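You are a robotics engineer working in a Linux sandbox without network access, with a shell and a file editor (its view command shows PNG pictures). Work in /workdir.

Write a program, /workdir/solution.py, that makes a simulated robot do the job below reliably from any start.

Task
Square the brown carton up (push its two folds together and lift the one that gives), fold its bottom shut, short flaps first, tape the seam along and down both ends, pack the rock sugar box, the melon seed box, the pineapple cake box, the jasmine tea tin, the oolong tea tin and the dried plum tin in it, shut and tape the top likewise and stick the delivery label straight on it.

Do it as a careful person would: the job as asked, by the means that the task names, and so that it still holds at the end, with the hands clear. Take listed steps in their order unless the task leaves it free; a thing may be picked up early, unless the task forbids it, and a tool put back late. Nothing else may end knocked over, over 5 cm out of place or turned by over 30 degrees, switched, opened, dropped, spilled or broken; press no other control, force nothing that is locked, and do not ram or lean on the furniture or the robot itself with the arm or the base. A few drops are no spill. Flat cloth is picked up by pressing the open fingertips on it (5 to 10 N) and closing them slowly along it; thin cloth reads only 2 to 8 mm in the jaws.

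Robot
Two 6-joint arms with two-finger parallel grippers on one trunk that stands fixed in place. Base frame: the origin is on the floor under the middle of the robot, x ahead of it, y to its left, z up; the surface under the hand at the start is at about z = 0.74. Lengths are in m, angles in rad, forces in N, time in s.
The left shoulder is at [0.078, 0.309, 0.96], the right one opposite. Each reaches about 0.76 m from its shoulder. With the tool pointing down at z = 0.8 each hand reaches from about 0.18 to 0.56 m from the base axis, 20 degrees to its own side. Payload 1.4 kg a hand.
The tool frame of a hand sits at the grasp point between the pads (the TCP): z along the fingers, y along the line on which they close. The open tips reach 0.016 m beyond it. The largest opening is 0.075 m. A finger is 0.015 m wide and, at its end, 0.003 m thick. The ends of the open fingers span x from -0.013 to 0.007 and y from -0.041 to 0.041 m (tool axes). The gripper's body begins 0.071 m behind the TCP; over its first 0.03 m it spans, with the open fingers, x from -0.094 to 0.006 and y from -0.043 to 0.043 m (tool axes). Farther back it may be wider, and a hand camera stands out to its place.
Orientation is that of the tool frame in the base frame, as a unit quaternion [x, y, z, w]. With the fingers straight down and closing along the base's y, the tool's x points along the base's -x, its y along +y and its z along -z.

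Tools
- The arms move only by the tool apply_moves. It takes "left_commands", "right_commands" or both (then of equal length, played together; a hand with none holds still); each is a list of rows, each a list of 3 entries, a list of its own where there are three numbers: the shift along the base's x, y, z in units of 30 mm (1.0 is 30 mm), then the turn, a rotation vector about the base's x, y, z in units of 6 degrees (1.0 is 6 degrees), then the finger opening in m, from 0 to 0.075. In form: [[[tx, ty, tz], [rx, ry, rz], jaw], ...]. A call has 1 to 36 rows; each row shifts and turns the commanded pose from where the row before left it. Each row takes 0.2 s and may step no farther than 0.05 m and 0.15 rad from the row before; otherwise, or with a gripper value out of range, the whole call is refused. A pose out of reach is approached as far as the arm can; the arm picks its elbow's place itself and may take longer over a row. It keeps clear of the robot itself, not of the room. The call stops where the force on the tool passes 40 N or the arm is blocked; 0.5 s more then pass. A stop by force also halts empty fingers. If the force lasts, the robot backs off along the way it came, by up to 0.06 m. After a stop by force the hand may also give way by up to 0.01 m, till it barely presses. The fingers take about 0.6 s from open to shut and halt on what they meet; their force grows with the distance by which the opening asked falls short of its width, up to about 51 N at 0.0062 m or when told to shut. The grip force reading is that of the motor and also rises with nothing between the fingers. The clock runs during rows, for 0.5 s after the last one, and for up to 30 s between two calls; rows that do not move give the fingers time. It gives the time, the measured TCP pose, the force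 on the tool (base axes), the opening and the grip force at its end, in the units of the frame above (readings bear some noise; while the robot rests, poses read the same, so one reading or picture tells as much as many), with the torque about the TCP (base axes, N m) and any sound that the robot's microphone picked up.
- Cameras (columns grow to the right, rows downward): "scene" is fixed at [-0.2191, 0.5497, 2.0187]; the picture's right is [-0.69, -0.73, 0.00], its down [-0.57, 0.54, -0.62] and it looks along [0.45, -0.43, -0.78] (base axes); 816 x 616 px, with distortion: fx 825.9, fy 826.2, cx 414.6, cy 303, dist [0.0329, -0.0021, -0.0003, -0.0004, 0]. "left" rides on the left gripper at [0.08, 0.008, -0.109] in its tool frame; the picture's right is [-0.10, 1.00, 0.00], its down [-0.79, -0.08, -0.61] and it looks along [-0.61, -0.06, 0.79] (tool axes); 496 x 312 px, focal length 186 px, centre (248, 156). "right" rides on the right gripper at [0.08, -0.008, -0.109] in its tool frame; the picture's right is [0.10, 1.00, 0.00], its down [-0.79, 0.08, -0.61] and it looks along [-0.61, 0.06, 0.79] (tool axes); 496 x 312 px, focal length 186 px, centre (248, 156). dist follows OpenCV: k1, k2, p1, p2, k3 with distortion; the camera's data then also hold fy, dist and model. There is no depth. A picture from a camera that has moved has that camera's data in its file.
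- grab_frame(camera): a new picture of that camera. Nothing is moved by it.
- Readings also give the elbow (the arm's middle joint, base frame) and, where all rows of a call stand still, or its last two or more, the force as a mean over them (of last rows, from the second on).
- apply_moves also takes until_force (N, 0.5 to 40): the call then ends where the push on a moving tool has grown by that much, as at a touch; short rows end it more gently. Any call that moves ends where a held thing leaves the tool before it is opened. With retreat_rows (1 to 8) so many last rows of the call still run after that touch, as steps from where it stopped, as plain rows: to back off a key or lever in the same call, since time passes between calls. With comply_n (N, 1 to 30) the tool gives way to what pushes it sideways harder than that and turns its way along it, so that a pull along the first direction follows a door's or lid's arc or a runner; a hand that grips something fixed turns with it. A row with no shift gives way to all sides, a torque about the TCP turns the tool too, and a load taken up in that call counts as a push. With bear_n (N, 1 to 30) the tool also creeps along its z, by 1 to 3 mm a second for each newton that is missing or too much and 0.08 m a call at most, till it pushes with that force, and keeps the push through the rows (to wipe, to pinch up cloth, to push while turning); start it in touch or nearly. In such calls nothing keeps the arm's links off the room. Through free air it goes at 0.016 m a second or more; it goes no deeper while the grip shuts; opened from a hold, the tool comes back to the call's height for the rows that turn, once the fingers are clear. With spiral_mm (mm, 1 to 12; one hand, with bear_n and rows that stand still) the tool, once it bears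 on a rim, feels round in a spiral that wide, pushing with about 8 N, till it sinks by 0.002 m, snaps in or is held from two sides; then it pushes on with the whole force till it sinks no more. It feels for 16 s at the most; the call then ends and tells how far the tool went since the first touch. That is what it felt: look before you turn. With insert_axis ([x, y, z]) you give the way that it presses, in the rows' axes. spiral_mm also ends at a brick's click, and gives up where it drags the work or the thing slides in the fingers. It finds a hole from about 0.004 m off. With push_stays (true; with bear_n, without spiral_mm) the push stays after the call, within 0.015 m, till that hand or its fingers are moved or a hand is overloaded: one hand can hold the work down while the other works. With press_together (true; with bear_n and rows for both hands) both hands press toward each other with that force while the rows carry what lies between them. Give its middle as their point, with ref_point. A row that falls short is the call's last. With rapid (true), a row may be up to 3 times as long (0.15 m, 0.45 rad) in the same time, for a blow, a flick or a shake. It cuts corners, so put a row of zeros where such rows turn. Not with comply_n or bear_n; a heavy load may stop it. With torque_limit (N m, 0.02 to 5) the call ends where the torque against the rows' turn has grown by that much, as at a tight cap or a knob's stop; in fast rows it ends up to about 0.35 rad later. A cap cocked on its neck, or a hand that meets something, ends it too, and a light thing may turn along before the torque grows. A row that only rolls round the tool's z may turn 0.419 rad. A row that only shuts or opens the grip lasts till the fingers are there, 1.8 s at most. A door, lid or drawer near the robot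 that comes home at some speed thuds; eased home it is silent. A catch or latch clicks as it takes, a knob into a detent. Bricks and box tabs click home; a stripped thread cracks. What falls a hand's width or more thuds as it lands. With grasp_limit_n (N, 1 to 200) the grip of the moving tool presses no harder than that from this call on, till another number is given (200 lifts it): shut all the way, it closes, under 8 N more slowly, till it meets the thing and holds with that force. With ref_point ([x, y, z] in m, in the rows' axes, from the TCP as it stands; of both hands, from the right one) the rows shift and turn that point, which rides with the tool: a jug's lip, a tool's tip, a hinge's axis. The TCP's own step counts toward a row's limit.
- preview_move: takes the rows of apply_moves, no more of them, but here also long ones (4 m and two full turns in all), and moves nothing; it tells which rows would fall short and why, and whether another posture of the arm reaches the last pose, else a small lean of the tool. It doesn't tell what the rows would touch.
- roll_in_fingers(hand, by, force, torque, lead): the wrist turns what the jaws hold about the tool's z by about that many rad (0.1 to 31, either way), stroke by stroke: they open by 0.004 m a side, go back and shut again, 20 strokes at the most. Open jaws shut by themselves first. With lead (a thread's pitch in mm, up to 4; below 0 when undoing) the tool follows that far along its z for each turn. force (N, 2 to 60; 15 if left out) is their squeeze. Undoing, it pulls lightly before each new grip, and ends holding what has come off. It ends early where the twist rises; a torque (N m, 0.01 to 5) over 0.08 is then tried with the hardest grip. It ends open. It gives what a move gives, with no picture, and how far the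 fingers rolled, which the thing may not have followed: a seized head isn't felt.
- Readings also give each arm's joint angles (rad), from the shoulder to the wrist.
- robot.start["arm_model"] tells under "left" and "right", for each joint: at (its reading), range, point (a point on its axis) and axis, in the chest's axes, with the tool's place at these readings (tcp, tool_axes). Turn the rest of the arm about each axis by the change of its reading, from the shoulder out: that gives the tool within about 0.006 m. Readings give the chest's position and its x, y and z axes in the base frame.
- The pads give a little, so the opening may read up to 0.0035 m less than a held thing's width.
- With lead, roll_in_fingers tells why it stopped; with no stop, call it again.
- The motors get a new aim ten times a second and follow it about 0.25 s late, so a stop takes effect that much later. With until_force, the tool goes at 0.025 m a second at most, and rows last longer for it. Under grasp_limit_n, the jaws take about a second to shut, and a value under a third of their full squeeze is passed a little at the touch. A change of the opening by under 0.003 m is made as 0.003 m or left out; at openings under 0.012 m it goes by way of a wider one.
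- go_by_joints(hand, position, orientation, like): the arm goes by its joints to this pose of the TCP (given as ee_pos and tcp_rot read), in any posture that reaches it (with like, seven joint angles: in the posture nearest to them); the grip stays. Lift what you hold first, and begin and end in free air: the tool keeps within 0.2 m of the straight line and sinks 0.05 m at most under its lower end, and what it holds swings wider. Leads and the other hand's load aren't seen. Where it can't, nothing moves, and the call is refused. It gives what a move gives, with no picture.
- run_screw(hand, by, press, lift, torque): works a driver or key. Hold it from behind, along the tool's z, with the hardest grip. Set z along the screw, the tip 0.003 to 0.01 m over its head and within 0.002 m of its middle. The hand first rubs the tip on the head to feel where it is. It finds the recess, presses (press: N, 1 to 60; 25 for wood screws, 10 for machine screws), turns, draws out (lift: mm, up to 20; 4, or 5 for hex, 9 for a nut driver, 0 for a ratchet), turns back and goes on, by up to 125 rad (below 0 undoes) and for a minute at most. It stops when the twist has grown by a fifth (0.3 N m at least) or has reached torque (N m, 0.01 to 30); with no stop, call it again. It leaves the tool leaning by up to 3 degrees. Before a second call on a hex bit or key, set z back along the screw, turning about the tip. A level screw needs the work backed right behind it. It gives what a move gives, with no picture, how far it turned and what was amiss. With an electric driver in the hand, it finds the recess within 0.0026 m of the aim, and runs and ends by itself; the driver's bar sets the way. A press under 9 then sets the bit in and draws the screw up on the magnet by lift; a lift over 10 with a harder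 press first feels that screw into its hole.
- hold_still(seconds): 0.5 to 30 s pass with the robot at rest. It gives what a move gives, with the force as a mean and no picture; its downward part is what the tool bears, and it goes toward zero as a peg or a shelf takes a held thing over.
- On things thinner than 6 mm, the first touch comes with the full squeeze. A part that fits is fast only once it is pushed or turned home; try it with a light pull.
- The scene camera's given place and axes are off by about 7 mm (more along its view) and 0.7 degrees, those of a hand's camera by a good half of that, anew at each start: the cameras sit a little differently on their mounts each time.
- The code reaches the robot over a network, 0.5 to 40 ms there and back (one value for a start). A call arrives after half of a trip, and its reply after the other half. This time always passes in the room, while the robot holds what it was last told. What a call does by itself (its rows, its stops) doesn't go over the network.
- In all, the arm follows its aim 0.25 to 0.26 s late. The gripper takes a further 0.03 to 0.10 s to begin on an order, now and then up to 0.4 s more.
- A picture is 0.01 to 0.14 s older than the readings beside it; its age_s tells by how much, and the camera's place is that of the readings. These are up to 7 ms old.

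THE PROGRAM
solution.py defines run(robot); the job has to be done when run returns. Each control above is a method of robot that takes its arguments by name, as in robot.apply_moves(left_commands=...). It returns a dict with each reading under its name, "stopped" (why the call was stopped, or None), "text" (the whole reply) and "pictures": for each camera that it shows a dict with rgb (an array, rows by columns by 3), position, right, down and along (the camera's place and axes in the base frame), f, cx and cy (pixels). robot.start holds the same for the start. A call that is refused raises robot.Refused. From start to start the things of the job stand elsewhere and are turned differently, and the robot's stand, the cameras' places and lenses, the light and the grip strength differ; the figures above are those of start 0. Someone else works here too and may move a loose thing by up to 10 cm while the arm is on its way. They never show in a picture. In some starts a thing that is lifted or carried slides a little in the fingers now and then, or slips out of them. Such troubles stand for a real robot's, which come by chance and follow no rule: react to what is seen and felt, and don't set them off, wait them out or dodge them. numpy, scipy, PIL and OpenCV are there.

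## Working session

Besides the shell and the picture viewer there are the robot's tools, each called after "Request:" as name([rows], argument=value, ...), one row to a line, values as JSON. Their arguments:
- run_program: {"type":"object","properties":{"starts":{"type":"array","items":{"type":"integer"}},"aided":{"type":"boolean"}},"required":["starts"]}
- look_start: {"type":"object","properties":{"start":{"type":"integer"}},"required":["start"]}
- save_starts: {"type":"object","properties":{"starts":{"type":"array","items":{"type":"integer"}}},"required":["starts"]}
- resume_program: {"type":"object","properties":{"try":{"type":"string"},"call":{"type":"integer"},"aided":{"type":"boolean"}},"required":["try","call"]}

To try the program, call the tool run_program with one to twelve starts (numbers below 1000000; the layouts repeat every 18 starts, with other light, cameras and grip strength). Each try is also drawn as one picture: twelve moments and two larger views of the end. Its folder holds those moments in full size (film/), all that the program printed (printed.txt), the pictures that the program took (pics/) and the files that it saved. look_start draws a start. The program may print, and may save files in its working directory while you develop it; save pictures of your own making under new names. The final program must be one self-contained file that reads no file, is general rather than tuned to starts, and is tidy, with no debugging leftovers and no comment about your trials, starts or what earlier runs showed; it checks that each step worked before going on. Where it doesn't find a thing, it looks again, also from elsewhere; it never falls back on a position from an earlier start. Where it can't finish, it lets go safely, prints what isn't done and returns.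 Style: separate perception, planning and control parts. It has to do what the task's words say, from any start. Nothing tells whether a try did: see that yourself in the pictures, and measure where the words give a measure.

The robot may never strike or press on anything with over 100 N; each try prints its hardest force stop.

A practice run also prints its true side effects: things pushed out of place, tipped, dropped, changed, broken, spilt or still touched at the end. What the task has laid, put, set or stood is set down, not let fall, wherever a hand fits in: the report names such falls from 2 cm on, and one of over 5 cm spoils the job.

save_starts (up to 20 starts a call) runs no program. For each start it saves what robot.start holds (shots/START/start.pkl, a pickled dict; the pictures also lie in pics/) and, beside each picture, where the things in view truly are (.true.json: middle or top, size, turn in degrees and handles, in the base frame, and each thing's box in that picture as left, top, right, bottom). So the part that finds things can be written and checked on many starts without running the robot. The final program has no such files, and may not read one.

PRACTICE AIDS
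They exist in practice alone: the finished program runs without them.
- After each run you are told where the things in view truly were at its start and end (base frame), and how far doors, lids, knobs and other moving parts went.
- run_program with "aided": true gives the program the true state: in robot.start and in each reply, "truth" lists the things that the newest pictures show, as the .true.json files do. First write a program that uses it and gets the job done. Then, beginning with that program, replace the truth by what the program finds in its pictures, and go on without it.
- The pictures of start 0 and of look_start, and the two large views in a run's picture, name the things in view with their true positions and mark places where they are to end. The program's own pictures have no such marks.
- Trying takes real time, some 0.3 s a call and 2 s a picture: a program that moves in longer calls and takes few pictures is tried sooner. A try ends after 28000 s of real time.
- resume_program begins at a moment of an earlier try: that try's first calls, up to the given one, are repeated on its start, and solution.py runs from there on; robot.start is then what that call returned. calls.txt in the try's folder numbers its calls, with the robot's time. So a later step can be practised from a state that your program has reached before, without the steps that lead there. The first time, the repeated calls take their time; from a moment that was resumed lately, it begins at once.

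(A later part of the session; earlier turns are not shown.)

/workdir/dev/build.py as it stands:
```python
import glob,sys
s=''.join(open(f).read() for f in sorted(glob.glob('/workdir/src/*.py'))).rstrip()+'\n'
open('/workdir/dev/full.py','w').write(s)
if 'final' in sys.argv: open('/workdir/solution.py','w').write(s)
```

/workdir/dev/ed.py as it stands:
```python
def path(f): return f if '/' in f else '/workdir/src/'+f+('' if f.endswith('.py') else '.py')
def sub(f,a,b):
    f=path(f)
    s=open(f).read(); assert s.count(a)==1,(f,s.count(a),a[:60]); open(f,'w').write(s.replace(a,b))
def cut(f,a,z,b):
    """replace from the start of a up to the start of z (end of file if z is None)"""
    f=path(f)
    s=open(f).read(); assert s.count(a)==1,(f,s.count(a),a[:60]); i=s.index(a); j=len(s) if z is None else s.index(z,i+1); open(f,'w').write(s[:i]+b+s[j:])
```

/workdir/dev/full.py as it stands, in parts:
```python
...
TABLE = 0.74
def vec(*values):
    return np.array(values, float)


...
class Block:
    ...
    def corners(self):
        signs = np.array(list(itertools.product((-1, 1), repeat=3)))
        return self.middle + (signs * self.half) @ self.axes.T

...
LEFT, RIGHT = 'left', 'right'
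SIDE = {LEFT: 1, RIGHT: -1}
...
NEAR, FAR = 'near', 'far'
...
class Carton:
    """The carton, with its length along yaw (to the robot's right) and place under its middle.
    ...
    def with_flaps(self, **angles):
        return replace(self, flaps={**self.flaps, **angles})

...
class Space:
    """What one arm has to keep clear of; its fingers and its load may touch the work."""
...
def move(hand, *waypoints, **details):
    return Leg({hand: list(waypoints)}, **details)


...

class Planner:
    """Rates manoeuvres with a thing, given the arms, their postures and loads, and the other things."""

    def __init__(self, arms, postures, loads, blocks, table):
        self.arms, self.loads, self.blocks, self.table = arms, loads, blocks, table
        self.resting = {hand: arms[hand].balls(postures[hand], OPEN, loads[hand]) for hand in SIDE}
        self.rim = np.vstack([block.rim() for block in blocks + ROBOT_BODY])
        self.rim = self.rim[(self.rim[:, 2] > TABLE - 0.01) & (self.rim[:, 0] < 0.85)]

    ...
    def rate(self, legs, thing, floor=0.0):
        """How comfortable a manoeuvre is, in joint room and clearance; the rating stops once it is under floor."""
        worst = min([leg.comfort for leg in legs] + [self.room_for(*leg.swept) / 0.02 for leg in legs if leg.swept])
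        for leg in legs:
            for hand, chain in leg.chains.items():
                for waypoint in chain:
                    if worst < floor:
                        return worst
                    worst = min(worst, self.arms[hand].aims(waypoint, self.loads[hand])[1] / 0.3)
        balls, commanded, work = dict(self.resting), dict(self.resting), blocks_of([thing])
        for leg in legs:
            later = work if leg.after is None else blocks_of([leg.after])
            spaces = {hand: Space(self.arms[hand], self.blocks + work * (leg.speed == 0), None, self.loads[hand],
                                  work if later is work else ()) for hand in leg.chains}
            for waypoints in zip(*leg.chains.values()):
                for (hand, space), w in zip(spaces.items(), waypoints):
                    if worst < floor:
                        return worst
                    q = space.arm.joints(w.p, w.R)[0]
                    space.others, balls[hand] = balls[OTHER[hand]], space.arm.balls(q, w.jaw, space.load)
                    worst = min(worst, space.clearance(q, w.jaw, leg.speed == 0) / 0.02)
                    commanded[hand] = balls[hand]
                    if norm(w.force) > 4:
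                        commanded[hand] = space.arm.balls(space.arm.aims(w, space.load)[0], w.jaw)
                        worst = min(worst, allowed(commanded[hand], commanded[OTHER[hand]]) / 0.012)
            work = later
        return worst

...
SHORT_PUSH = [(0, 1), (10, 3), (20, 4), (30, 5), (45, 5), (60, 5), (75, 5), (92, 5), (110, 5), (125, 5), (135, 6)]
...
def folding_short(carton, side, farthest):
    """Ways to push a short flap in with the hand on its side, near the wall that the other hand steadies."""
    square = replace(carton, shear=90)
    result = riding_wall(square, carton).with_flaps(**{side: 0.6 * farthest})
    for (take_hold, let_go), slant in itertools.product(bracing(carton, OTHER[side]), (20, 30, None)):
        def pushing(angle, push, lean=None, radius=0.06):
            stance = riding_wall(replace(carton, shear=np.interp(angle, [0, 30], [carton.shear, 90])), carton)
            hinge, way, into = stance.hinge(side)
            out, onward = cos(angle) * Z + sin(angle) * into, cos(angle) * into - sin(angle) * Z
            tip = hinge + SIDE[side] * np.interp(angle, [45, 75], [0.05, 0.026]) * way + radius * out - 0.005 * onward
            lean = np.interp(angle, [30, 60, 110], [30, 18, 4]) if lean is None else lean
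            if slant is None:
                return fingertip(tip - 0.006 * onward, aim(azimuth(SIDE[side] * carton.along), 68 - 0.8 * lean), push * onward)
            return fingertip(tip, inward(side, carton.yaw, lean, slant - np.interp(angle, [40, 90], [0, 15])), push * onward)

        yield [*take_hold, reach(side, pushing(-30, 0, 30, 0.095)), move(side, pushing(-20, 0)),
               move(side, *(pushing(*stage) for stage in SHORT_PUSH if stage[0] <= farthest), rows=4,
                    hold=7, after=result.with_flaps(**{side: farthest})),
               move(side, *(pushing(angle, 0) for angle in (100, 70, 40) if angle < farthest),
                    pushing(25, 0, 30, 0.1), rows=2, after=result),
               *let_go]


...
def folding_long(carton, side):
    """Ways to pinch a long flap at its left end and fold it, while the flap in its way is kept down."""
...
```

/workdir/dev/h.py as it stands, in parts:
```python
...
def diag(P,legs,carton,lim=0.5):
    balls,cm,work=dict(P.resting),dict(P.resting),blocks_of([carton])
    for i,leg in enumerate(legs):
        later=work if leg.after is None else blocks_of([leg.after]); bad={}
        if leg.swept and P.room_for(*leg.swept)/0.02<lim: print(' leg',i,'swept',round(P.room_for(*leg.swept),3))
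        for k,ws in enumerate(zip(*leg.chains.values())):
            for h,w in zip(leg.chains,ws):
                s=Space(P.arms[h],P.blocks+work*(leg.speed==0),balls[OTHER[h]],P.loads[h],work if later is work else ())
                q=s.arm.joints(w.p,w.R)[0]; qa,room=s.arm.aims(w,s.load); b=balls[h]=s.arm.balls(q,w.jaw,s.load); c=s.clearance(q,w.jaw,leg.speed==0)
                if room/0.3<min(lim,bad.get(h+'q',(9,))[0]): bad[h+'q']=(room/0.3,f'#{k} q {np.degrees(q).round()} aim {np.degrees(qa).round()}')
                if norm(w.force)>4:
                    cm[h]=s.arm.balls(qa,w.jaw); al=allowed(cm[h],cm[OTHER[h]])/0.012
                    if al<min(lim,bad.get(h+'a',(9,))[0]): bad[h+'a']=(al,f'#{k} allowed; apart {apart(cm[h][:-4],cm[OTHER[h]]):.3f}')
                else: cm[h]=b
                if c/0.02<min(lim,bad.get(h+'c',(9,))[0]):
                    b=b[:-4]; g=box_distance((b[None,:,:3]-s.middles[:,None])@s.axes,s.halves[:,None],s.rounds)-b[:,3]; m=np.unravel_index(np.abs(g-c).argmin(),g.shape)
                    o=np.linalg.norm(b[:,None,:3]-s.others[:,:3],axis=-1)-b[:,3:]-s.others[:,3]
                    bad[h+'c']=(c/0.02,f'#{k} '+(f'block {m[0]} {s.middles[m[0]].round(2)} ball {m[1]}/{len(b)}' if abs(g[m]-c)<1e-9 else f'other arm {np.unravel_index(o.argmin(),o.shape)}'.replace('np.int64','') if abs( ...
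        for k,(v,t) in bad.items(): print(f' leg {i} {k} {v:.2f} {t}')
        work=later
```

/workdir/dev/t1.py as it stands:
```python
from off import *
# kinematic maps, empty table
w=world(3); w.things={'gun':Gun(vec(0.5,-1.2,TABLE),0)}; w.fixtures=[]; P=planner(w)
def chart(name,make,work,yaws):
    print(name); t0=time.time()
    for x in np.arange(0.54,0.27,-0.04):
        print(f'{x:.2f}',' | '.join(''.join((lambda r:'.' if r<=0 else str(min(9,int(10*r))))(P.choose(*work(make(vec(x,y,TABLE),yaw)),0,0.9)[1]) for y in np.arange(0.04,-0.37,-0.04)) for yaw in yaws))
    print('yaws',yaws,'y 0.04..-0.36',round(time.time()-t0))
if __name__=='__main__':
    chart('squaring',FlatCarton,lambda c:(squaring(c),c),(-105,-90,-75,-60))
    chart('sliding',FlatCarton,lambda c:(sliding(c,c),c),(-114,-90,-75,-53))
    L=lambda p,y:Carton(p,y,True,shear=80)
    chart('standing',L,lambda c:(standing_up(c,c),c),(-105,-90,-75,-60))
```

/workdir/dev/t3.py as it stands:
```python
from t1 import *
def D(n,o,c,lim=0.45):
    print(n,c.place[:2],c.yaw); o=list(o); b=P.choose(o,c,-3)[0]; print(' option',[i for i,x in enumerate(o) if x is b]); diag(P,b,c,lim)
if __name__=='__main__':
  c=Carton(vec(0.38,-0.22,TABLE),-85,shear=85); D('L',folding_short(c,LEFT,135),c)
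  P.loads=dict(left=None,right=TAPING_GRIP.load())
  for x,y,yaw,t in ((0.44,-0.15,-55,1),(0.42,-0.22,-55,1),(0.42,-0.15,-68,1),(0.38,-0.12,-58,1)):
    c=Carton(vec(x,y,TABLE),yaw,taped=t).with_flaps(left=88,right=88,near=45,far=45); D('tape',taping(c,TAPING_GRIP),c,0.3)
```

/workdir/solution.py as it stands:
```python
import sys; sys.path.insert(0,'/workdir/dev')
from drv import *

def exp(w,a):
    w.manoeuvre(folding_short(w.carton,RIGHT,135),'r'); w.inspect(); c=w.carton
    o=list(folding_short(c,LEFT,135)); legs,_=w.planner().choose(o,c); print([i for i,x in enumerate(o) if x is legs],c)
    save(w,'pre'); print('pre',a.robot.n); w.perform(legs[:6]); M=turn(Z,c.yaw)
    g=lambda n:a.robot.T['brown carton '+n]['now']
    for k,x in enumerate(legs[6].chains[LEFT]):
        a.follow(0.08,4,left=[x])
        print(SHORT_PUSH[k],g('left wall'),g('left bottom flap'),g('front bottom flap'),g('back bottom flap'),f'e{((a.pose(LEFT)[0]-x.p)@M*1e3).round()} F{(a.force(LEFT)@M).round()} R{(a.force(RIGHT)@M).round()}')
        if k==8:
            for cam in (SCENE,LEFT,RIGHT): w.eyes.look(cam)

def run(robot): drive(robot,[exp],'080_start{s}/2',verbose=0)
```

```bash
cd /workdir && python3 - <<'E'
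import sys; sys.path.insert(0,'dev')
from ed import *
sub('f0_plan','''            spaces = {hand: Space(self.arms[hand], self.blocks + work * (leg.speed == 0), None, self.loads[hand],
                                  work if later is work else ()) for hand in leg.chains}''','''            spaces = {hand: Space(self.arms[hand], self.blocks + work * (leg.speed == 0), None, self.loads[hand],
                                  unmoved(work, later)) for hand in leg.chains}''')
sub('f0_plan','''class Planner:''','''def unmoved(blocks, later):
    return [a for a, b in zip(blocks, later) if a is b or np.abs(a.corners() - b.corners()).max() < 0.008]


class Planner:''')
sub('/workdir/dev/h.py',"work if later is work else ())","unmoved(work,later))")
sub('f2_flaps','''            tip = hinge + SIDE[side] * np.interp(angle, [45, 75], [0.05, 0.026]) * way + radius * out - 0.005 * onward
''','''            aside = np.interp(angle, [30, 75], [0.04, 0]) if slant is None else np.interp(angle, [45, 75], [0.05, 0.026])
            tip = hinge + SIDE[side] * aside * way + radius * out - 0.005 * onward
''')
E
python3 dev/build.py; cd dev; export OMP_NUM_THREADS=1; python3 - <<'E'
from t3 import *
for side in (RIGHT,LEFT):
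  mk=lambda p,y:Carton(p,y,shear=88).with_flaps(right=82*(side==LEFT))
  chart(side,mk,lambda c:(folding_short(c,side,135),c),(-105,-96,-87,-75))
  c=mk(vec(.39,-.21,TABLE),-90); D(side,folding_short(c,side,135),c,0.6)
c=Carton(vec(.42,-.17,TABLE),-50).with_flaps(left=85,right=85); D('far',folding_long(c,FAR),c,0.6); c=c.with_flaps(far=45); D('near',folding_long(c,NEAR),c,0.6)
E
```

```text
right
0.54 1467642.... | 0454444.... | .4444444... | .04440.....
0.50 7999844.... | 799444440.. | 444444442.. | 4444440....
0.46 999984442.. | 9996444440. | 964444443.. | 4444443....
0.42 9999744442. | 9996444444. | 984444443.. | 4444444....
0.38 99995444440 | 9995444443. | 994444442.. | 44444440...
0.34 99973233431 | 9994333430. | 994444430.. | 6444442....
0.30 9993....... | 9971...0... | 99333310... | 7444441....
yaws (-105, -96, -87, -75) y 0.04..-0.36 36
right [ 0.39 -0.21] -90
 option [1]
 leg 6 rightc 0.50 #10 block 6 [ 0.31 -0.21  0.95] ball 30/44
left
0.54 40......... | 44......... | 440........ | 752........
0.50 4440....... | 4442....... | 5963....... | 99760......
0.46 44441...... | 44663...... | 79994...... | 999871.....
0.42 444441..... | 459992..... | 899995..... | 9999971....
0.38 444795..... | 4699991.... | 8999995.... | 9999977....
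0.34 4459994.... | 4799998.... | 79999872... | 99998775...
0.30 44799971... | 47999853... | 59999645... | 999976670..
yaws (-105, -96, -87, -75) y 0.04..-0.36 34
left [ 0.39 -0.21] -90
 option [2]
 leg 0 rightq 0.32 #0 q [ -16.  -10.  108.   82.   49. -111.] aim [ -16.  -10.  108.   82.   49. -111.]
 leg 6 leftq -0.03 #8 q [ 52.  67.  13.  77.  75. -36.] aim [ 51.  69.  15.  81.  76. -35.]
 leg 7 leftq 0.08 #0 q [ 51.  61.  25.  71.  73. -35.] aim [ 51.  61.  25.  71.  73. -35.]
 leg 10 rightq 0.32 #0 q [ -16.  -10.  108.   82.   49. -111.] aim [ -16.  -10.  108.   82.   49. -111.]
far [ 0.42 -0.17] -50
 option [7]
 leg 4 rightc 0.35 #2 block 7 [ 0.36 -0.22  0.95] ball 28/44
 leg 5 leftc 0.07 #5 block 7 [ 0.36 -0.22  0.95] ball 22/44
 leg 5 lefta 0.47 #6 allowed; apart 0.069
 leg 6 leftc 0.50 #0 other arm ((21), (32))
 leg 7 leftc 0.50 #0 other arm ((21), (32))
near [ 0.42 -0.17] -50
 option [6]
```

```bash
cd /workdir && python3 - <<'E'
import sys; sys.path.insert(0,'dev')
from ed import *
sub('f0_plan','unmoved(work, later)) for hand','work if later is work else ()) for hand')
cut('f0_plan','def unmoved','class Planner','')
sub('/workdir/dev/h.py',"unmoved(work,later))","work if later is work else ())")
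sub('f2_flaps','''move(side, pushing(-20, 0)),
               move(side, *(pushing(*stage) for stage in SHORT_PUSH if stage[0] <= farthest), rows=4,
                    hold=7, after=result.with_flaps(**{side: farthest})),''','''
               move(side, pushing(-20, 0), after=result.with_flaps(**{side: farthest})),
               move(side, *(pushing(*stage) for stage in SHORT_PUSH if stage[0] <= farthest), rows=4, hold=7),''')
sub('f2_flaps','pushing(-30, 0, 30, 0.095)), \n','pushing(-30, 0, 30, 0.095)),\n')
E
cat src/d_vision.py; sed -n 1,150p src/d_wfind.py
```

```text
# ======================================================================================
# Perception: pictures
# ======================================================================================

# Colours as (log red / green, log green / blue), from pale to deep, once the table has its own colour.
COLOURS = {'table': [(0.07, 0.19)], 'white': [(0.0, 0.02)], 'brown': [(0.23, 0.35), (0.38, 0.62), (0.44, 0.85)],
           'blue': [(-0.16, -0.21), (-0.7, -0.57)], 'yellow': [(0.14, 0.65), (0.26, 1.7)],
           'orange': [(0.44, 0.4), (0.64, 0.72), (0.76, 1.4)], 'green': [(-0.2, 0.22), (-0.62, 0.5)],
           'red': [(0.58, 0.1), (1.15, 0.14)], 'purple': [(0.17, -0.28), (0.45, -0.72)]}
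EDGE_BIAS = 0.5     # pixels by which the brighter side of an edge seems to spread


def chroma(rgb):
    logs = np.log(np.maximum(rgb, 0) + 0.015)
    return np.stack([logs[..., 0] - logs[..., 1], logs[..., 1] - logs[..., 2]], axis=-1)


@functools.cache
def colour_chart(colour):
    """For chromas from -2 to 2 in steps of 0.01: how surely each is the named colour."""
    grid = np.stack(np.mgrid[-200:201, -200:201], axis=-1) / 100
    distance = {}
    for name, line in COLOURS.items():
        shades = [shade for a, b in zip(line, line[1:]) for shade in np.linspace(a, b, 12)] or line
        distance[name] = np.min([np.linalg.norm(grid - shade, axis=-1) for shade in shades], axis=0)
    mine = distance.pop(colour)
    return np.clip(0.5 + (np.min(list(distance.values()), axis=0) - mine) / 0.12, 0, 1)


def likeness(rgb, colour):
    """How surely (0 to 1) each pixel has the named colour; the table has a brightness of about 0.5."""
    c, light = chroma(rgb), rgb.max(axis=-1)
    if colour == 'dark':
        return np.clip((0.36 - light) / 0.1, 0, 1) * np.clip(3.5 - 10 * np.linalg.norm(c + vec(0.03, 0.1), axis=-1), 0, 1)
    index = np.clip(100 * c + 200.5, 0, 400).astype(int)
    darkest = {'white': 0.6, 'table': 0.2}.get(colour, 0.06)
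    return colour_chart(colour)[index[..., 0], index[..., 1]] * np.clip(0.5 + 4 * (light / darkest - 1), 0, 1)


@dataclass
class View:
    """A colour-balanced picture with its camera; hidden marks the pixels that the robot may cover."""
    rgb: np.ndarray
    position: np.ndarray
    axes: np.ndarray
    focal: np.ndarray
    centre: np.ndarray
    lens: np.ndarray
    hidden: np.ndarray = None

    @classmethod
    def of(cls, picture):
        return cls(picture['rgb'].astype(np.float32) / 255, vec(*picture['position']),
                   np.column_stack([picture['right'], picture['down'], picture['along']]),
                   vec(picture['f'], picture.get('fy', picture['f'])), vec(picture['cx'], picture['cy']) - 0.5,
                   vec(*picture.get('dist', [0] * 5)), np.zeros(picture['rgb'].shape[:2], np.uint8))

    def depth(self, points):
        return (points - self.position) @ self.axes[:, 2]

    def project(self, points):
        local = (np.atleast_2d(points) - self.position) @ self.axes
        x, y = (local[:, :2] / np.maximum(local[:, 2:], 1e-3)).T
        if self.lens.any():
            k1, k2, p1, p2, k3 = self.lens
            r = np.minimum(x * x + y * y, 1.0)
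            gain = 1 + r * (k1 + r * (k2 + r * k3))
            x, y = x * gain + 2 * p1 * x * y + p2 * (r + 2 * x * x), y * gain + p1 * (r + 2 * y * y) + 2 * p2 * x * y
        return np.column_stack([x, y]) * self.focal + self.centre

    def rays(self, pixels):
        flat = (np.atleast_2d(pixels) - self.centre) / self.focal
        if self.lens.any():
            flat = cv2.undistortPoints(flat[:, None], np.eye(3), self.lens)[:, 0]
        rays = np.column_stack([flat, np.ones(len(flat))]) @ self.axes.T
        return rays / np.linalg.norm(rays, axis=1, keepdims=True)

    def on_level(self, pixels, z):
        rays = self.rays(pixels)
        return self.position + rays * (z - self.position[2]) / np.minimum(rays[:, 2:], -1e-3)

    def is_open(self, pixels):
        """Whether pixels lie in the picture and clear of the robot."""
        height, width = self.hidden.shape
        column, row = np.moveaxis(np.rint(np.clip(pixels, -1, 9999)).astype(int), -1, 0)
        inside = (column > 0) & (column < width - 1) & (row > 0) & (row < height - 1)
        return inside & (self.hidden[row * inside, column * inside] == 0)

    def shows(self, points):
        return (self.depth(points) > 0.03) & self.is_open(self.project(points))

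    def sample(self, pixels):
        """Colours at an array (rows, columns, 2) of pixel places."""
        return cv2.remap(self.rgb, pixels.astype(np.float32), None, cv2.INTER_LINEAR, borderMode=cv2.BORDER_REPLICATE)

    def hide(self, corners, border):
        """Mark as hidden what a convex body with these corners covers."""
        ahead = list(zip(corners, self.depth(corners) - 0.01))
        points = [p for p, d in ahead if d > 0]
        points += [p + (q - p) * d / (d - e) for p, d in ahead for q, e in ahead if d > 0 >= e]
        if points:
            hull = cv2.convexHull(self.project(np.array(points)).astype(np.int32))
            cv2.fillConvexPoly(self.hidden, hull, 1)
            cv2.polylines(self.hidden, [hull], True, 1, 2 * border)

    def hide_own_hand(self, p, R, jaw):
        for side in (1, -1):
            self.hide(p + (FINGER_CORNERS + jaw / 2 * Y) * vec(1, side, 1) @ R.T, 6)
        palm = Block(vec(-0.044, 0, -0.078), vec(0.051, max(0.045, jaw / 2 + 0.025), 0.02), np.eye(3))
        self.hide(p + palm.corners() @ R.T, 6)

    def hide_balls(self, balls):
        for ball, pixel, depth in zip(balls, self.project(balls[:, :3]), self.depth(balls[:, :3])):
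            if depth > ball[3] and np.abs(pixel).max() < 1500:
                radius = self.focal[0] * (ball[3] + 0.012) * (norm(ball[:3] - self.position) / depth) / depth
                cv2.circle(self.hidden, np.rint(pixel).astype(int).tolist(), int(radius), 1, -1)


def table_gains(view):
    """Factors for red, green and blue that give the table its standard colour, or None if too little shows."""
    spots = np.array([[x, y, TABLE] for x in np.arange(0.3, 0.72, 0.008) for y in np.arange(-0.6, 0.15, 0.008)])
    spots = spots[view.shows(spots)]
    if len(spots) < 400:
        return None
    rgb = view.sample(view.project(spots)[None])[0]
    c = chroma(rgb)
    near = (np.linalg.norm(c - COLOURS['table'][0], axis=1) < 0.2) & (rgb[:, 1] > 0.55 * np.percentile(rgb[:, 1], 70))
    if near.sum() < 250:
        return None
    usual = np.median(c[near], axis=0)
    for _ in range(5):
        usual = c[near & (np.linalg.norm(c - usual, axis=1) <= max(0.07, np.linalg.norm(c[near] - usual, axis=1).min()))].mean(axis=0)
    red, blue = COLOURS['table'][0] - usual
    green = np.median(rgb[near & (np.linalg.norm(c - usual, axis=1) < 0.1), 1])
    return (0.47 / green * np.exp(vec(red, 0, -blue))).astype(np.float32)


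# ======================================================================================
# Perception: fitting outlines
# ======================================================================================

class Outline:
    """Points on the outlines of some solids as a view shows them, with the picture's edges near each."""

    def __init__(self, view, solids, reach):
        owner, local, tangent = self._points(view, solids)
        self.owner, self.local = owner, local
        points = self.points(solids)
        rays = points - view.position
        distance = np.linalg.norm(rays, axis=1)
        keep = view.shows(points) & (points[:, 2] > TABLE - 0.004)
        for i, solid in enumerate(solids):
            keep &= (owner == i) | (solid.reach_of_rays(view.position, rays / distance[:, None]) > distance - 0.004)
        self.owner, self.local, points, tangent = owner[keep], local[keep], points[keep], tangent[keep]
        self.pixels = view.project(points)
        self.offsets, self.weights, self.normals = np.zeros((0, 4)), np.zeros((0, 4)), np.zeros((0, 2))
        if len(points):
            along = view.project(points + 1e-4 * tangent) - self.pixels
            self.normals = np.column_stack([along[:, 1], -along[:, 0]]) / np.linalg.norm(along, axis=1, keepdims=True)
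            middles = np.array([solid.middle for solid in solids])[self.owner]
            inward = view.project(points + 1e-3 * (middles - points)) - self.pixels
            self.normals *= -np.sign((inward * self.normals).sum(axis=1, keepdims=True))
            self._find_edges(view, solids, reach)

    @staticmethod
    def _points(view, solids):
        owner, local, tangent = [0], [NONE + 99], [X]
        for i, solid in enumerate(solids):
            shape, eye = solid.shape, (view.position - solid.middle) @ solid.axes
            facing = shape.normals @ eye > shape.offsets
            rim = shape.edges[facing[shape.edges[:, 2]] != facing[shape.edges[:, 3]]] if solid.colour else []
            for a, b, _, _ in rim:
                a, b = shape.corners[a], shape.corners[b]
                count = int(view.focal[0] * norm(np.cross(a - eye, b - eye)) / norm((a + b) / 2 - eye) ** 2 / 5 + 0.7)
                count = min(count, 40) if norm(b - a) > 1.2 * BOARD else 0
                owner += [i] * count
                local += [a + (b - a) * (k + 0.5) / count for k in range(count)]
                tangent += [solid.axes @ (b - a) / norm(b - a)] * count
        return np.array(owner), np.array(local), np.array(tangent)

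    def points(self, solids):
        axes = np.array([solid.axes for solid in solids])[self.owner]
        return np.array([solid.middle for solid in solids])[self.owner] + np.einsum('nij,nj->ni', axes, self.local)

    def _behind(self, view, solids):
        """For each point: whether its own colour lies beyond it, and whether that is the same flat face."""
        rays = view.rays(self.pixels + 3 * self.normals)
        reaches = np.array([solid.reach_of_rays(view.position, rays) for solid in solids])
        beyond, hit = reaches.argmin(axis=0), np.isfinite(reaches.min(axis=0))
        colours = np.array([str(solid.colour) for solid in solids])
        faces, middles = np.array([s.axes[:, 2] for s in solids]), np.array([s.middle for s in solids])
        alike = hit & (colours[beyond] == colours[self.owner])
        level = (np.abs((faces[beyond] * faces[self.owner]).sum(axis=1)) > 0.95) & (
            np.abs(((middles[beyond] - middles[self.owner]) * faces[self.owner]).sum(axis=1)) < 0.008)
        return colours[self.owner], alike, alike & level

    def _find_edges(self, view, solids, reach):
        """Keep, for each point, the four likeliest edges along its normal."""
        colours, inner, flush = self._behind(view, solids)
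        steps = np.arange(-reach - 4, reach + 5)
        line = self.pixels[:, None] + steps[:, None] * self.normals[:, None]
        side = self.normals[:, None, ::-1] * vec(1.3, -1.3)
        rgb = sum(view.sample(line + k * side) for k in (-1, 0, 1)) / 3
        own = np.zeros(rgb.shape[:2])
        for colour in set(colours):
            own[colours == colour] = likeness(rgb[colours == colour], colour)
        step = np.linalg.norm(rgb[:, 2:] - rgb[:, :-2], axis=-1) / ((rgb[:, 2:] + rgb[:, :-2]).mean(axis=-1) / 2 + 0.1)
        before, at, after = step[:, 2:-4], step[:, 3:-3], step[:, 4:-2]
        inside, outside = (own[:, :-8] + own[:, 1:-7] + own[:, 2:-6]) / 3, (own[:, 7:-1] + own[:, 8:]) / 2
        clear = view.is_open(line)
        weight = (np.clip(at / 0.12 - 0.25, 0, 1) * ((at >= before) & (at > after)) * clear[:, 2:-6] * clear[:, 6:-2]
                  * np.clip(1.5 * inside, 0, 1) * np.where(inner[:, None], 0.6 * outside, 1 - 0.9 * outside))
        offset = steps[4:-4] + 0.5 * (before - after) / np.minimum(before - 2 * at + after, -1e-6)
        offset += EDGE_BIAS * np.where(colours == 'white', -1, 1)[:, None]
        best = np.argsort(-weight * (1 - 0.3 * np.abs(steps[4:-4]) / reach), axis=1)[:, :4]
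        self.offsets = np.clip(np.take_along_axis(offset, best, 1), -reach - 1, reach + 1)[~flush]
        self.weights = np.take_along_axis(weight, best, 1)[~flush]
        self.owner, self.local, self.pixels, self.normals, self.inner = (
            a[~flush] for a in (self.owner, self.local, self.pixels, self.normals, inner))

    def share(self):
        """How much of it lies on edges of the picture."""
        return (self.weights * np.exp(-0.5 * (self.offsets / 1.2) ** 2)).max(axis=1).sum() / max(len(self.pixels), 12)

    def shifts(self, view, solids):
        """How far each point has moved along its normal, in pixels, with the view and solids changed."""
        return ((view.project(self.points(solids)) - self.pixels) * self.normals).sum(axis=1)


@dataclass
class Fit:
    values: np.ndarray
    spread: np.ndarray      # how far off each value may still be
    found: float            # how many outline points lie on an edge of the picture
    points: int

    @property
    def share(self):
        return self.found / max(self.points, 12)


def fit_outlines(scene, guess, spread, reaches=(16, 6, 3), tries=300, matched=None):
    """The values near guess for which scene(values), a list of (view, solids), best fits its pictures.

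    Outlines that have been matched to their edges already may be given for the first round.
    """
    guess, spread = np.asarray(guess, float), np.asarray(spread, float)
    size, chance = len(guess), np.random.default_rng(0)
    at, fit = np.zeros(size), Fit(guess, spread, 0, 0)
    for reach in reaches:
        outlines = matched or [Outline(view, solids, reach) for view, solids in scene(guess + at * spread)]
        matched = None
        offsets, weights = (np.vstack([getattr(o, name) for o in outlines]) for name in ('offsets', 'weights'))
        if len(offsets) < 6:
            break
        shifts = np.column_stack([np.concatenate([o.shifts(*seen) for o, seen in zip(outlines, scene(
            guess + (at + 0.01 * nudge) * spread))]) for nudge in np.eye(size, size + 1, 1).T])
        offsets, slopes = offsets - shifts[:, :1], (shifts[:, 1:] - shifts[:, :1]) / 0.01

        def support(step, width):
            return weights * np.exp(-0.5 * ((offsets - (step @ slopes.T)[..., None]) / width) ** 2)

        def worth(step, width):
            return 0.5 * support(step, width).max(axis=-1).sum(axis=-1) - 0.5 * ((at + step) ** 2).sum(axis=-1)

        def climb(step, width):
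            while True:
                for _ in range(4):
                    pull = support(step, width)
                    pull /= (pull.sum(axis=1, keepdims=True) + 0.15) * (2 * width ** 2)
                    normal = (slopes.T * pull.sum(axis=1)) @ slopes + np.eye(size)
                    step = np.linalg.solve(normal, slopes.T @ (pull * offsets).sum(axis=1) - at)
                if width <= 1:
                    return step, normal
                width = max(1.0, 0.6 * width)

        starts = [(np.zeros(size), reach / 2), (np.zeros(size), 1.5)]
        if tries and reach > 4:
            steps = chance.normal(0, 1, (tries, size))
            steps /= np.maximum(1, np.sqrt(((steps @ slopes.T) ** 2).mean(axis=1, keepdims=True)) / (0.7 * reach))
            starts += [(step, reach / 5) for step in steps[np.argsort(-worth(steps, reach / 5))[:4]]]
        step, normal = max((climb(*start) for start in starts), key=lambda result: worth(result[0], 1.2))
        at = at + step
        fit = Fit(guess + at * spread, spread * np.sqrt(np.diag(np.linalg.inv(normal))),
                  float(support(step, 1.2).max(axis=1).sum()), len(offsets))
    return fit


# ======================================================================================
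# Perception: finding things
# ======================================================================================

SCENE = 'scene'
SURE = 0.45         # share of an outline that has to lie on edges of the pictures


def placed(thing, values):
    return replace(thing, place=vec(values[0], values[1], thing.place[2]), yaw=values[2])


def hiding(things):
    return [replace(solid, colour=None) for solid in solids_of(things)]


def fit_thing(make, guess, spread, views, others):
    """The thing, made from values that begin with its place, whose outline fits best; and the fit.

    Each view is allowed a small error of its own, in height and in its line of sight.
    """
    cover, thing, size = hiding(others), make(guess), len(guess)

    def scene(values):
        solids = make(values).solids() + cover
        return [(replace(view, position=view.position + error[0] * Z, centre=view.centre + error[1:]), solids)
                for view, error in zip(views, values[size:].reshape(-1, 3))]

    views = [view for view in views if any(view.shows(solid.block().corners()).any() for solid in thing.solids())]
    reach = max([view.focal[0] * 2 * spread[0] / norm(thing.place - view.position) for view in views] + [7])
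    fit = fit_outlines(scene, [*guess] + [0, 0, 0] * len(views), [*spread] + [0.0015, 0.4, 0.4] * len(views),
                       (int(min(reach, 24)), 5, 3) if views else ())
    return make(fit.values), fit


def refine(thing, views, others=(), shift=0.012, spin=8.0):
    """The thing in the place nearby where its outline fits best, and the fit."""
    return fit_thing(functools.partial(placed, thing), [*thing.place[:2], thing.yaw], [shift, shift, spin], views, others)


def colour_spots(thing):
    """By colour: points spread over the solids of a thing and points on the table around it, about its place."""
    solids, spots = [s for s in placed(thing, NONE).solids() if s.colour and s.block().half[0] > 0.02], {}
    for solid in solids:
        half = solid.shape.corners.max(axis=0) * (0.75 if solid.block().is_round else 0.92)
        steps = [np.linspace(-h, h, min(6, max(2, round(h / 0.012)))) if h > 0.006 else [h] for h in half]
        steps[2] = steps[2][-1:] if solid.axes[2, 2] > 0.9 else steps[2]
        spots.setdefault(solid.colour, []).extend(solid.middle + solid.axes @ p for p in itertools.product(*steps))
    corners = np.vstack([solid.block().corners() for solid in solids])
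    around = [at_height(corners[(corners @ heading(a)).argmax()] + 0.025 * heading(a), TABLE) for a in range(15, 360, 30)]
    return {colour: (np.array(points[::1 + len(points) // 40]), np.array(around)) for colour, points in spots.items()}


def likely_places(thing, views, low, high, yaws, step):
    """The places (x, y, yaw) where the pictures show all the colours of a thing and not around it, best first."""
    grid = np.array(list(itertools.product(np.arange(low[0], high[0], step), np.arange(low[1], high[1], step), [0])))

    def mean_at(view, shown, spots):
        points = (grid[:, None] + spots).reshape(-1, 3)
        column, row = np.clip(view.project(points) + 1.5, 0, vec(*shown.shape[::-1]) - 1).astype(int).T
        return shown[row, column].reshape(len(grid), -1).mean(axis=1)

    by_colour = []
    for colour, (spots, around) in colour_spots(thing).items():
        by_colour.append(np.zeros((len(yaws), len(grid))))
        for view in views:
            own = likeness(view.rgb, colour)
            inside, outside = np.pad((own - 0.3) * (view.hidden == 0), 1), np.pad(own * (view.hidden == 0), 1)
            for i, R in enumerate(turn(Z, yaw) for yaw in yaws):
                by_colour[-1][i] += mean_at(view, inside, spots @ R.T) - 0.7 * mean_at(view, outside, around @ R.T)
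    scores = np.mean(by_colour, axis=0) + np.min(by_colour, axis=0)
    while scores.max() > 0.05:
        i, k = np.unravel_index(scores.argmax(), scores.shape)
        yield vec(grid[k, 0], grid[k, 1], yaws[i])
        scores[:, np.linalg.norm(grid - grid[k], axis=1) < 0.045] = 0


def search(thing, views, low, high, yaws, others=(), step=0.012):
    """Look for a thing anywhere between two corners; None if it isn't seen."""
    thing = replace(thing, place=TABLE * Z)
    spins = (-45, 0, 45, 90) if isinstance(thing, Good) and not thing.is_round else (0,)
    found = []
    for values in itertools.islice(likely_places(thing, views, low, high, yaws, step), 3):
        found += [refine(placed(thing, values + spin * Z), views, others, 0.012, 12) for spin in spins]
    found = [(candidate, fit) for candidate, fit in found if fit.share > SURE and not any(
        block.distance(candidate.place + 0.015 * Z) < 0.005 for block in blocks_of(others))]
    return max(found, key=lambda pair: pair[1].found * pair[1].share)[0] if found else None


def find_again(thing, views, others, shift=0.01, spin=5.0):
    """The thing near its last place or, if it has been moved, a little way off; None if it isn't seen well."""
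    found, fit = refine(thing, views, others, shift, spin)
    if fit.share < 0.65:
        yaws = thing.yaw + (np.zeros(1) if isinstance(thing, Good) else np.arange(-48, 49, 8))
        moved = search(thing, views, thing.place - 0.15, thing.place + 0.15, yaws, others)
        if moved is not None:
            found, fit = max((found, fit), refine(moved, views, others, 0.01, 5), key=lambda pair: pair[1].share)
    return found if fit.share > SURE and fit.found > 14 and fit.spread[:2].max() < 0.002 else None


def refine_carton(carton, views, others):
    """Like refine, but the carton's shear and the angles of its folded flaps are fitted as well."""
    if isinstance(carton, FlatCarton):
        return refine(carton, views, others)

    def make(values):
        return replace(placed(carton, values), shear=values[3], flaps=dict(zip(carton.flaps, np.minimum(values[4:8], 110))))

    rigid = carton.taped or max(carton.flaps.values()) > 30
    return fit_thing(make, [*carton.place[:2], carton.yaw, carton.shear, *carton.flaps.values()],
                     [0.012, 0.012, 5, 1 if rigid else 7] + [
                         0.1 if carton.is_shut() else 8 if 5 < angle < 88 else 2 for angle in carton.flaps.values()],
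                     views, others)


def find_carton(guesses, views, others):
    """The carton in the likeliest of several shapes, near their places or a little way off; None if it isn't seen."""
    def worth(pair):
        return pair[1].found * pair[1].share

    found, fit = max((refine_carton(guess, views, others) for guess in guesses), key=worth)
    if fit.share < SURE + 0.05:
        moved = [refine_carton(placed(guess, values), views, others) for guess in guesses
                 for values in itertools.islice(likely_places(guess, views, guess.place - 0.16, guess.place + 0.16,
                                                              guess.yaw + np.arange(-48, 49, 8), 0.016), 1)]
        found, fit = max([(found, fit)] + moved, key=worth)
    found, fit = refine_carton(found, views, others)
    return found if fit.share > SURE and fit.spread[:2].max() < 0.002 else None


def find_label(carton, views):
    """The label on the carton's top; None if it isn't seen there."""
    label, fit = max((refine(label_on(carton, half), views, [carton], 0.015, 6) for half in (-1, 1)),
                     key=lambda pair: pair[1].found * pair[1].share)
    return label if fit.share > SURE and fit.found > 14 else None


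def in_sight(eye, spots, facing, things):
    """Which of the spots, on a face that looks one way, can be seen from a point."""
    distance = np.linalg.norm(spots - eye, axis=1)
    rays = (spots - eye) / distance[:, None]
    return np.all([rays @ facing < -0.25] + [s.reach_of_rays(eye, rays) > distance - 0.012 for s in solids_of(things)], axis=0)


def colours_at(view, spots):
    return view.sample(view.project(spots)[None])[0]


def colour_share(view, spots, colour, things):
    """How many of the spots that a view shows from above have a colour; None if it shows too few."""
```

```bash
cd /workdir; ls; wc -l src/*; cat dev/go.sh; ls runs 2>/dev/null | tail -5; ls -d */ | head -30
```

```text
dev
pics
runs
shots
solution.py
src
start0
v
   125 src/a_geometry.py
   191 src/b_arm.py
   266 src/c_things.py
   288 src/d_vision.py
   303 src/d_wfind.py
   196 src/e_travel.py
   138 src/f0_plan.py
   194 src/f1_carton.py
   100 src/f2_flaps.py
   124 src/f3_tape.py
   133 src/f5_goods.py
    68 src/f6_label.py
   195 src/g_control.py
   215 src/h_work.py
   133 src/i_setup.py
    98 src/j_pack.py
    89 src/k_job.py
  2856 total
#!/bin/bash
# go.sh "python args of drive"  -> writes solution.py
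cd /workdir; python3 dev/build.py
cat > solution.py <<F
import sys; sys.path.insert(0,'/workdir/dev')
from drv import *
$2
def run(robot): drive(robot,$1)
F
python3 -c "import solution"
082_start20
083_start20
084_start20
085_start20
086_start23
dev/
pics/
runs/
shots/
src/
start0/
v/
```

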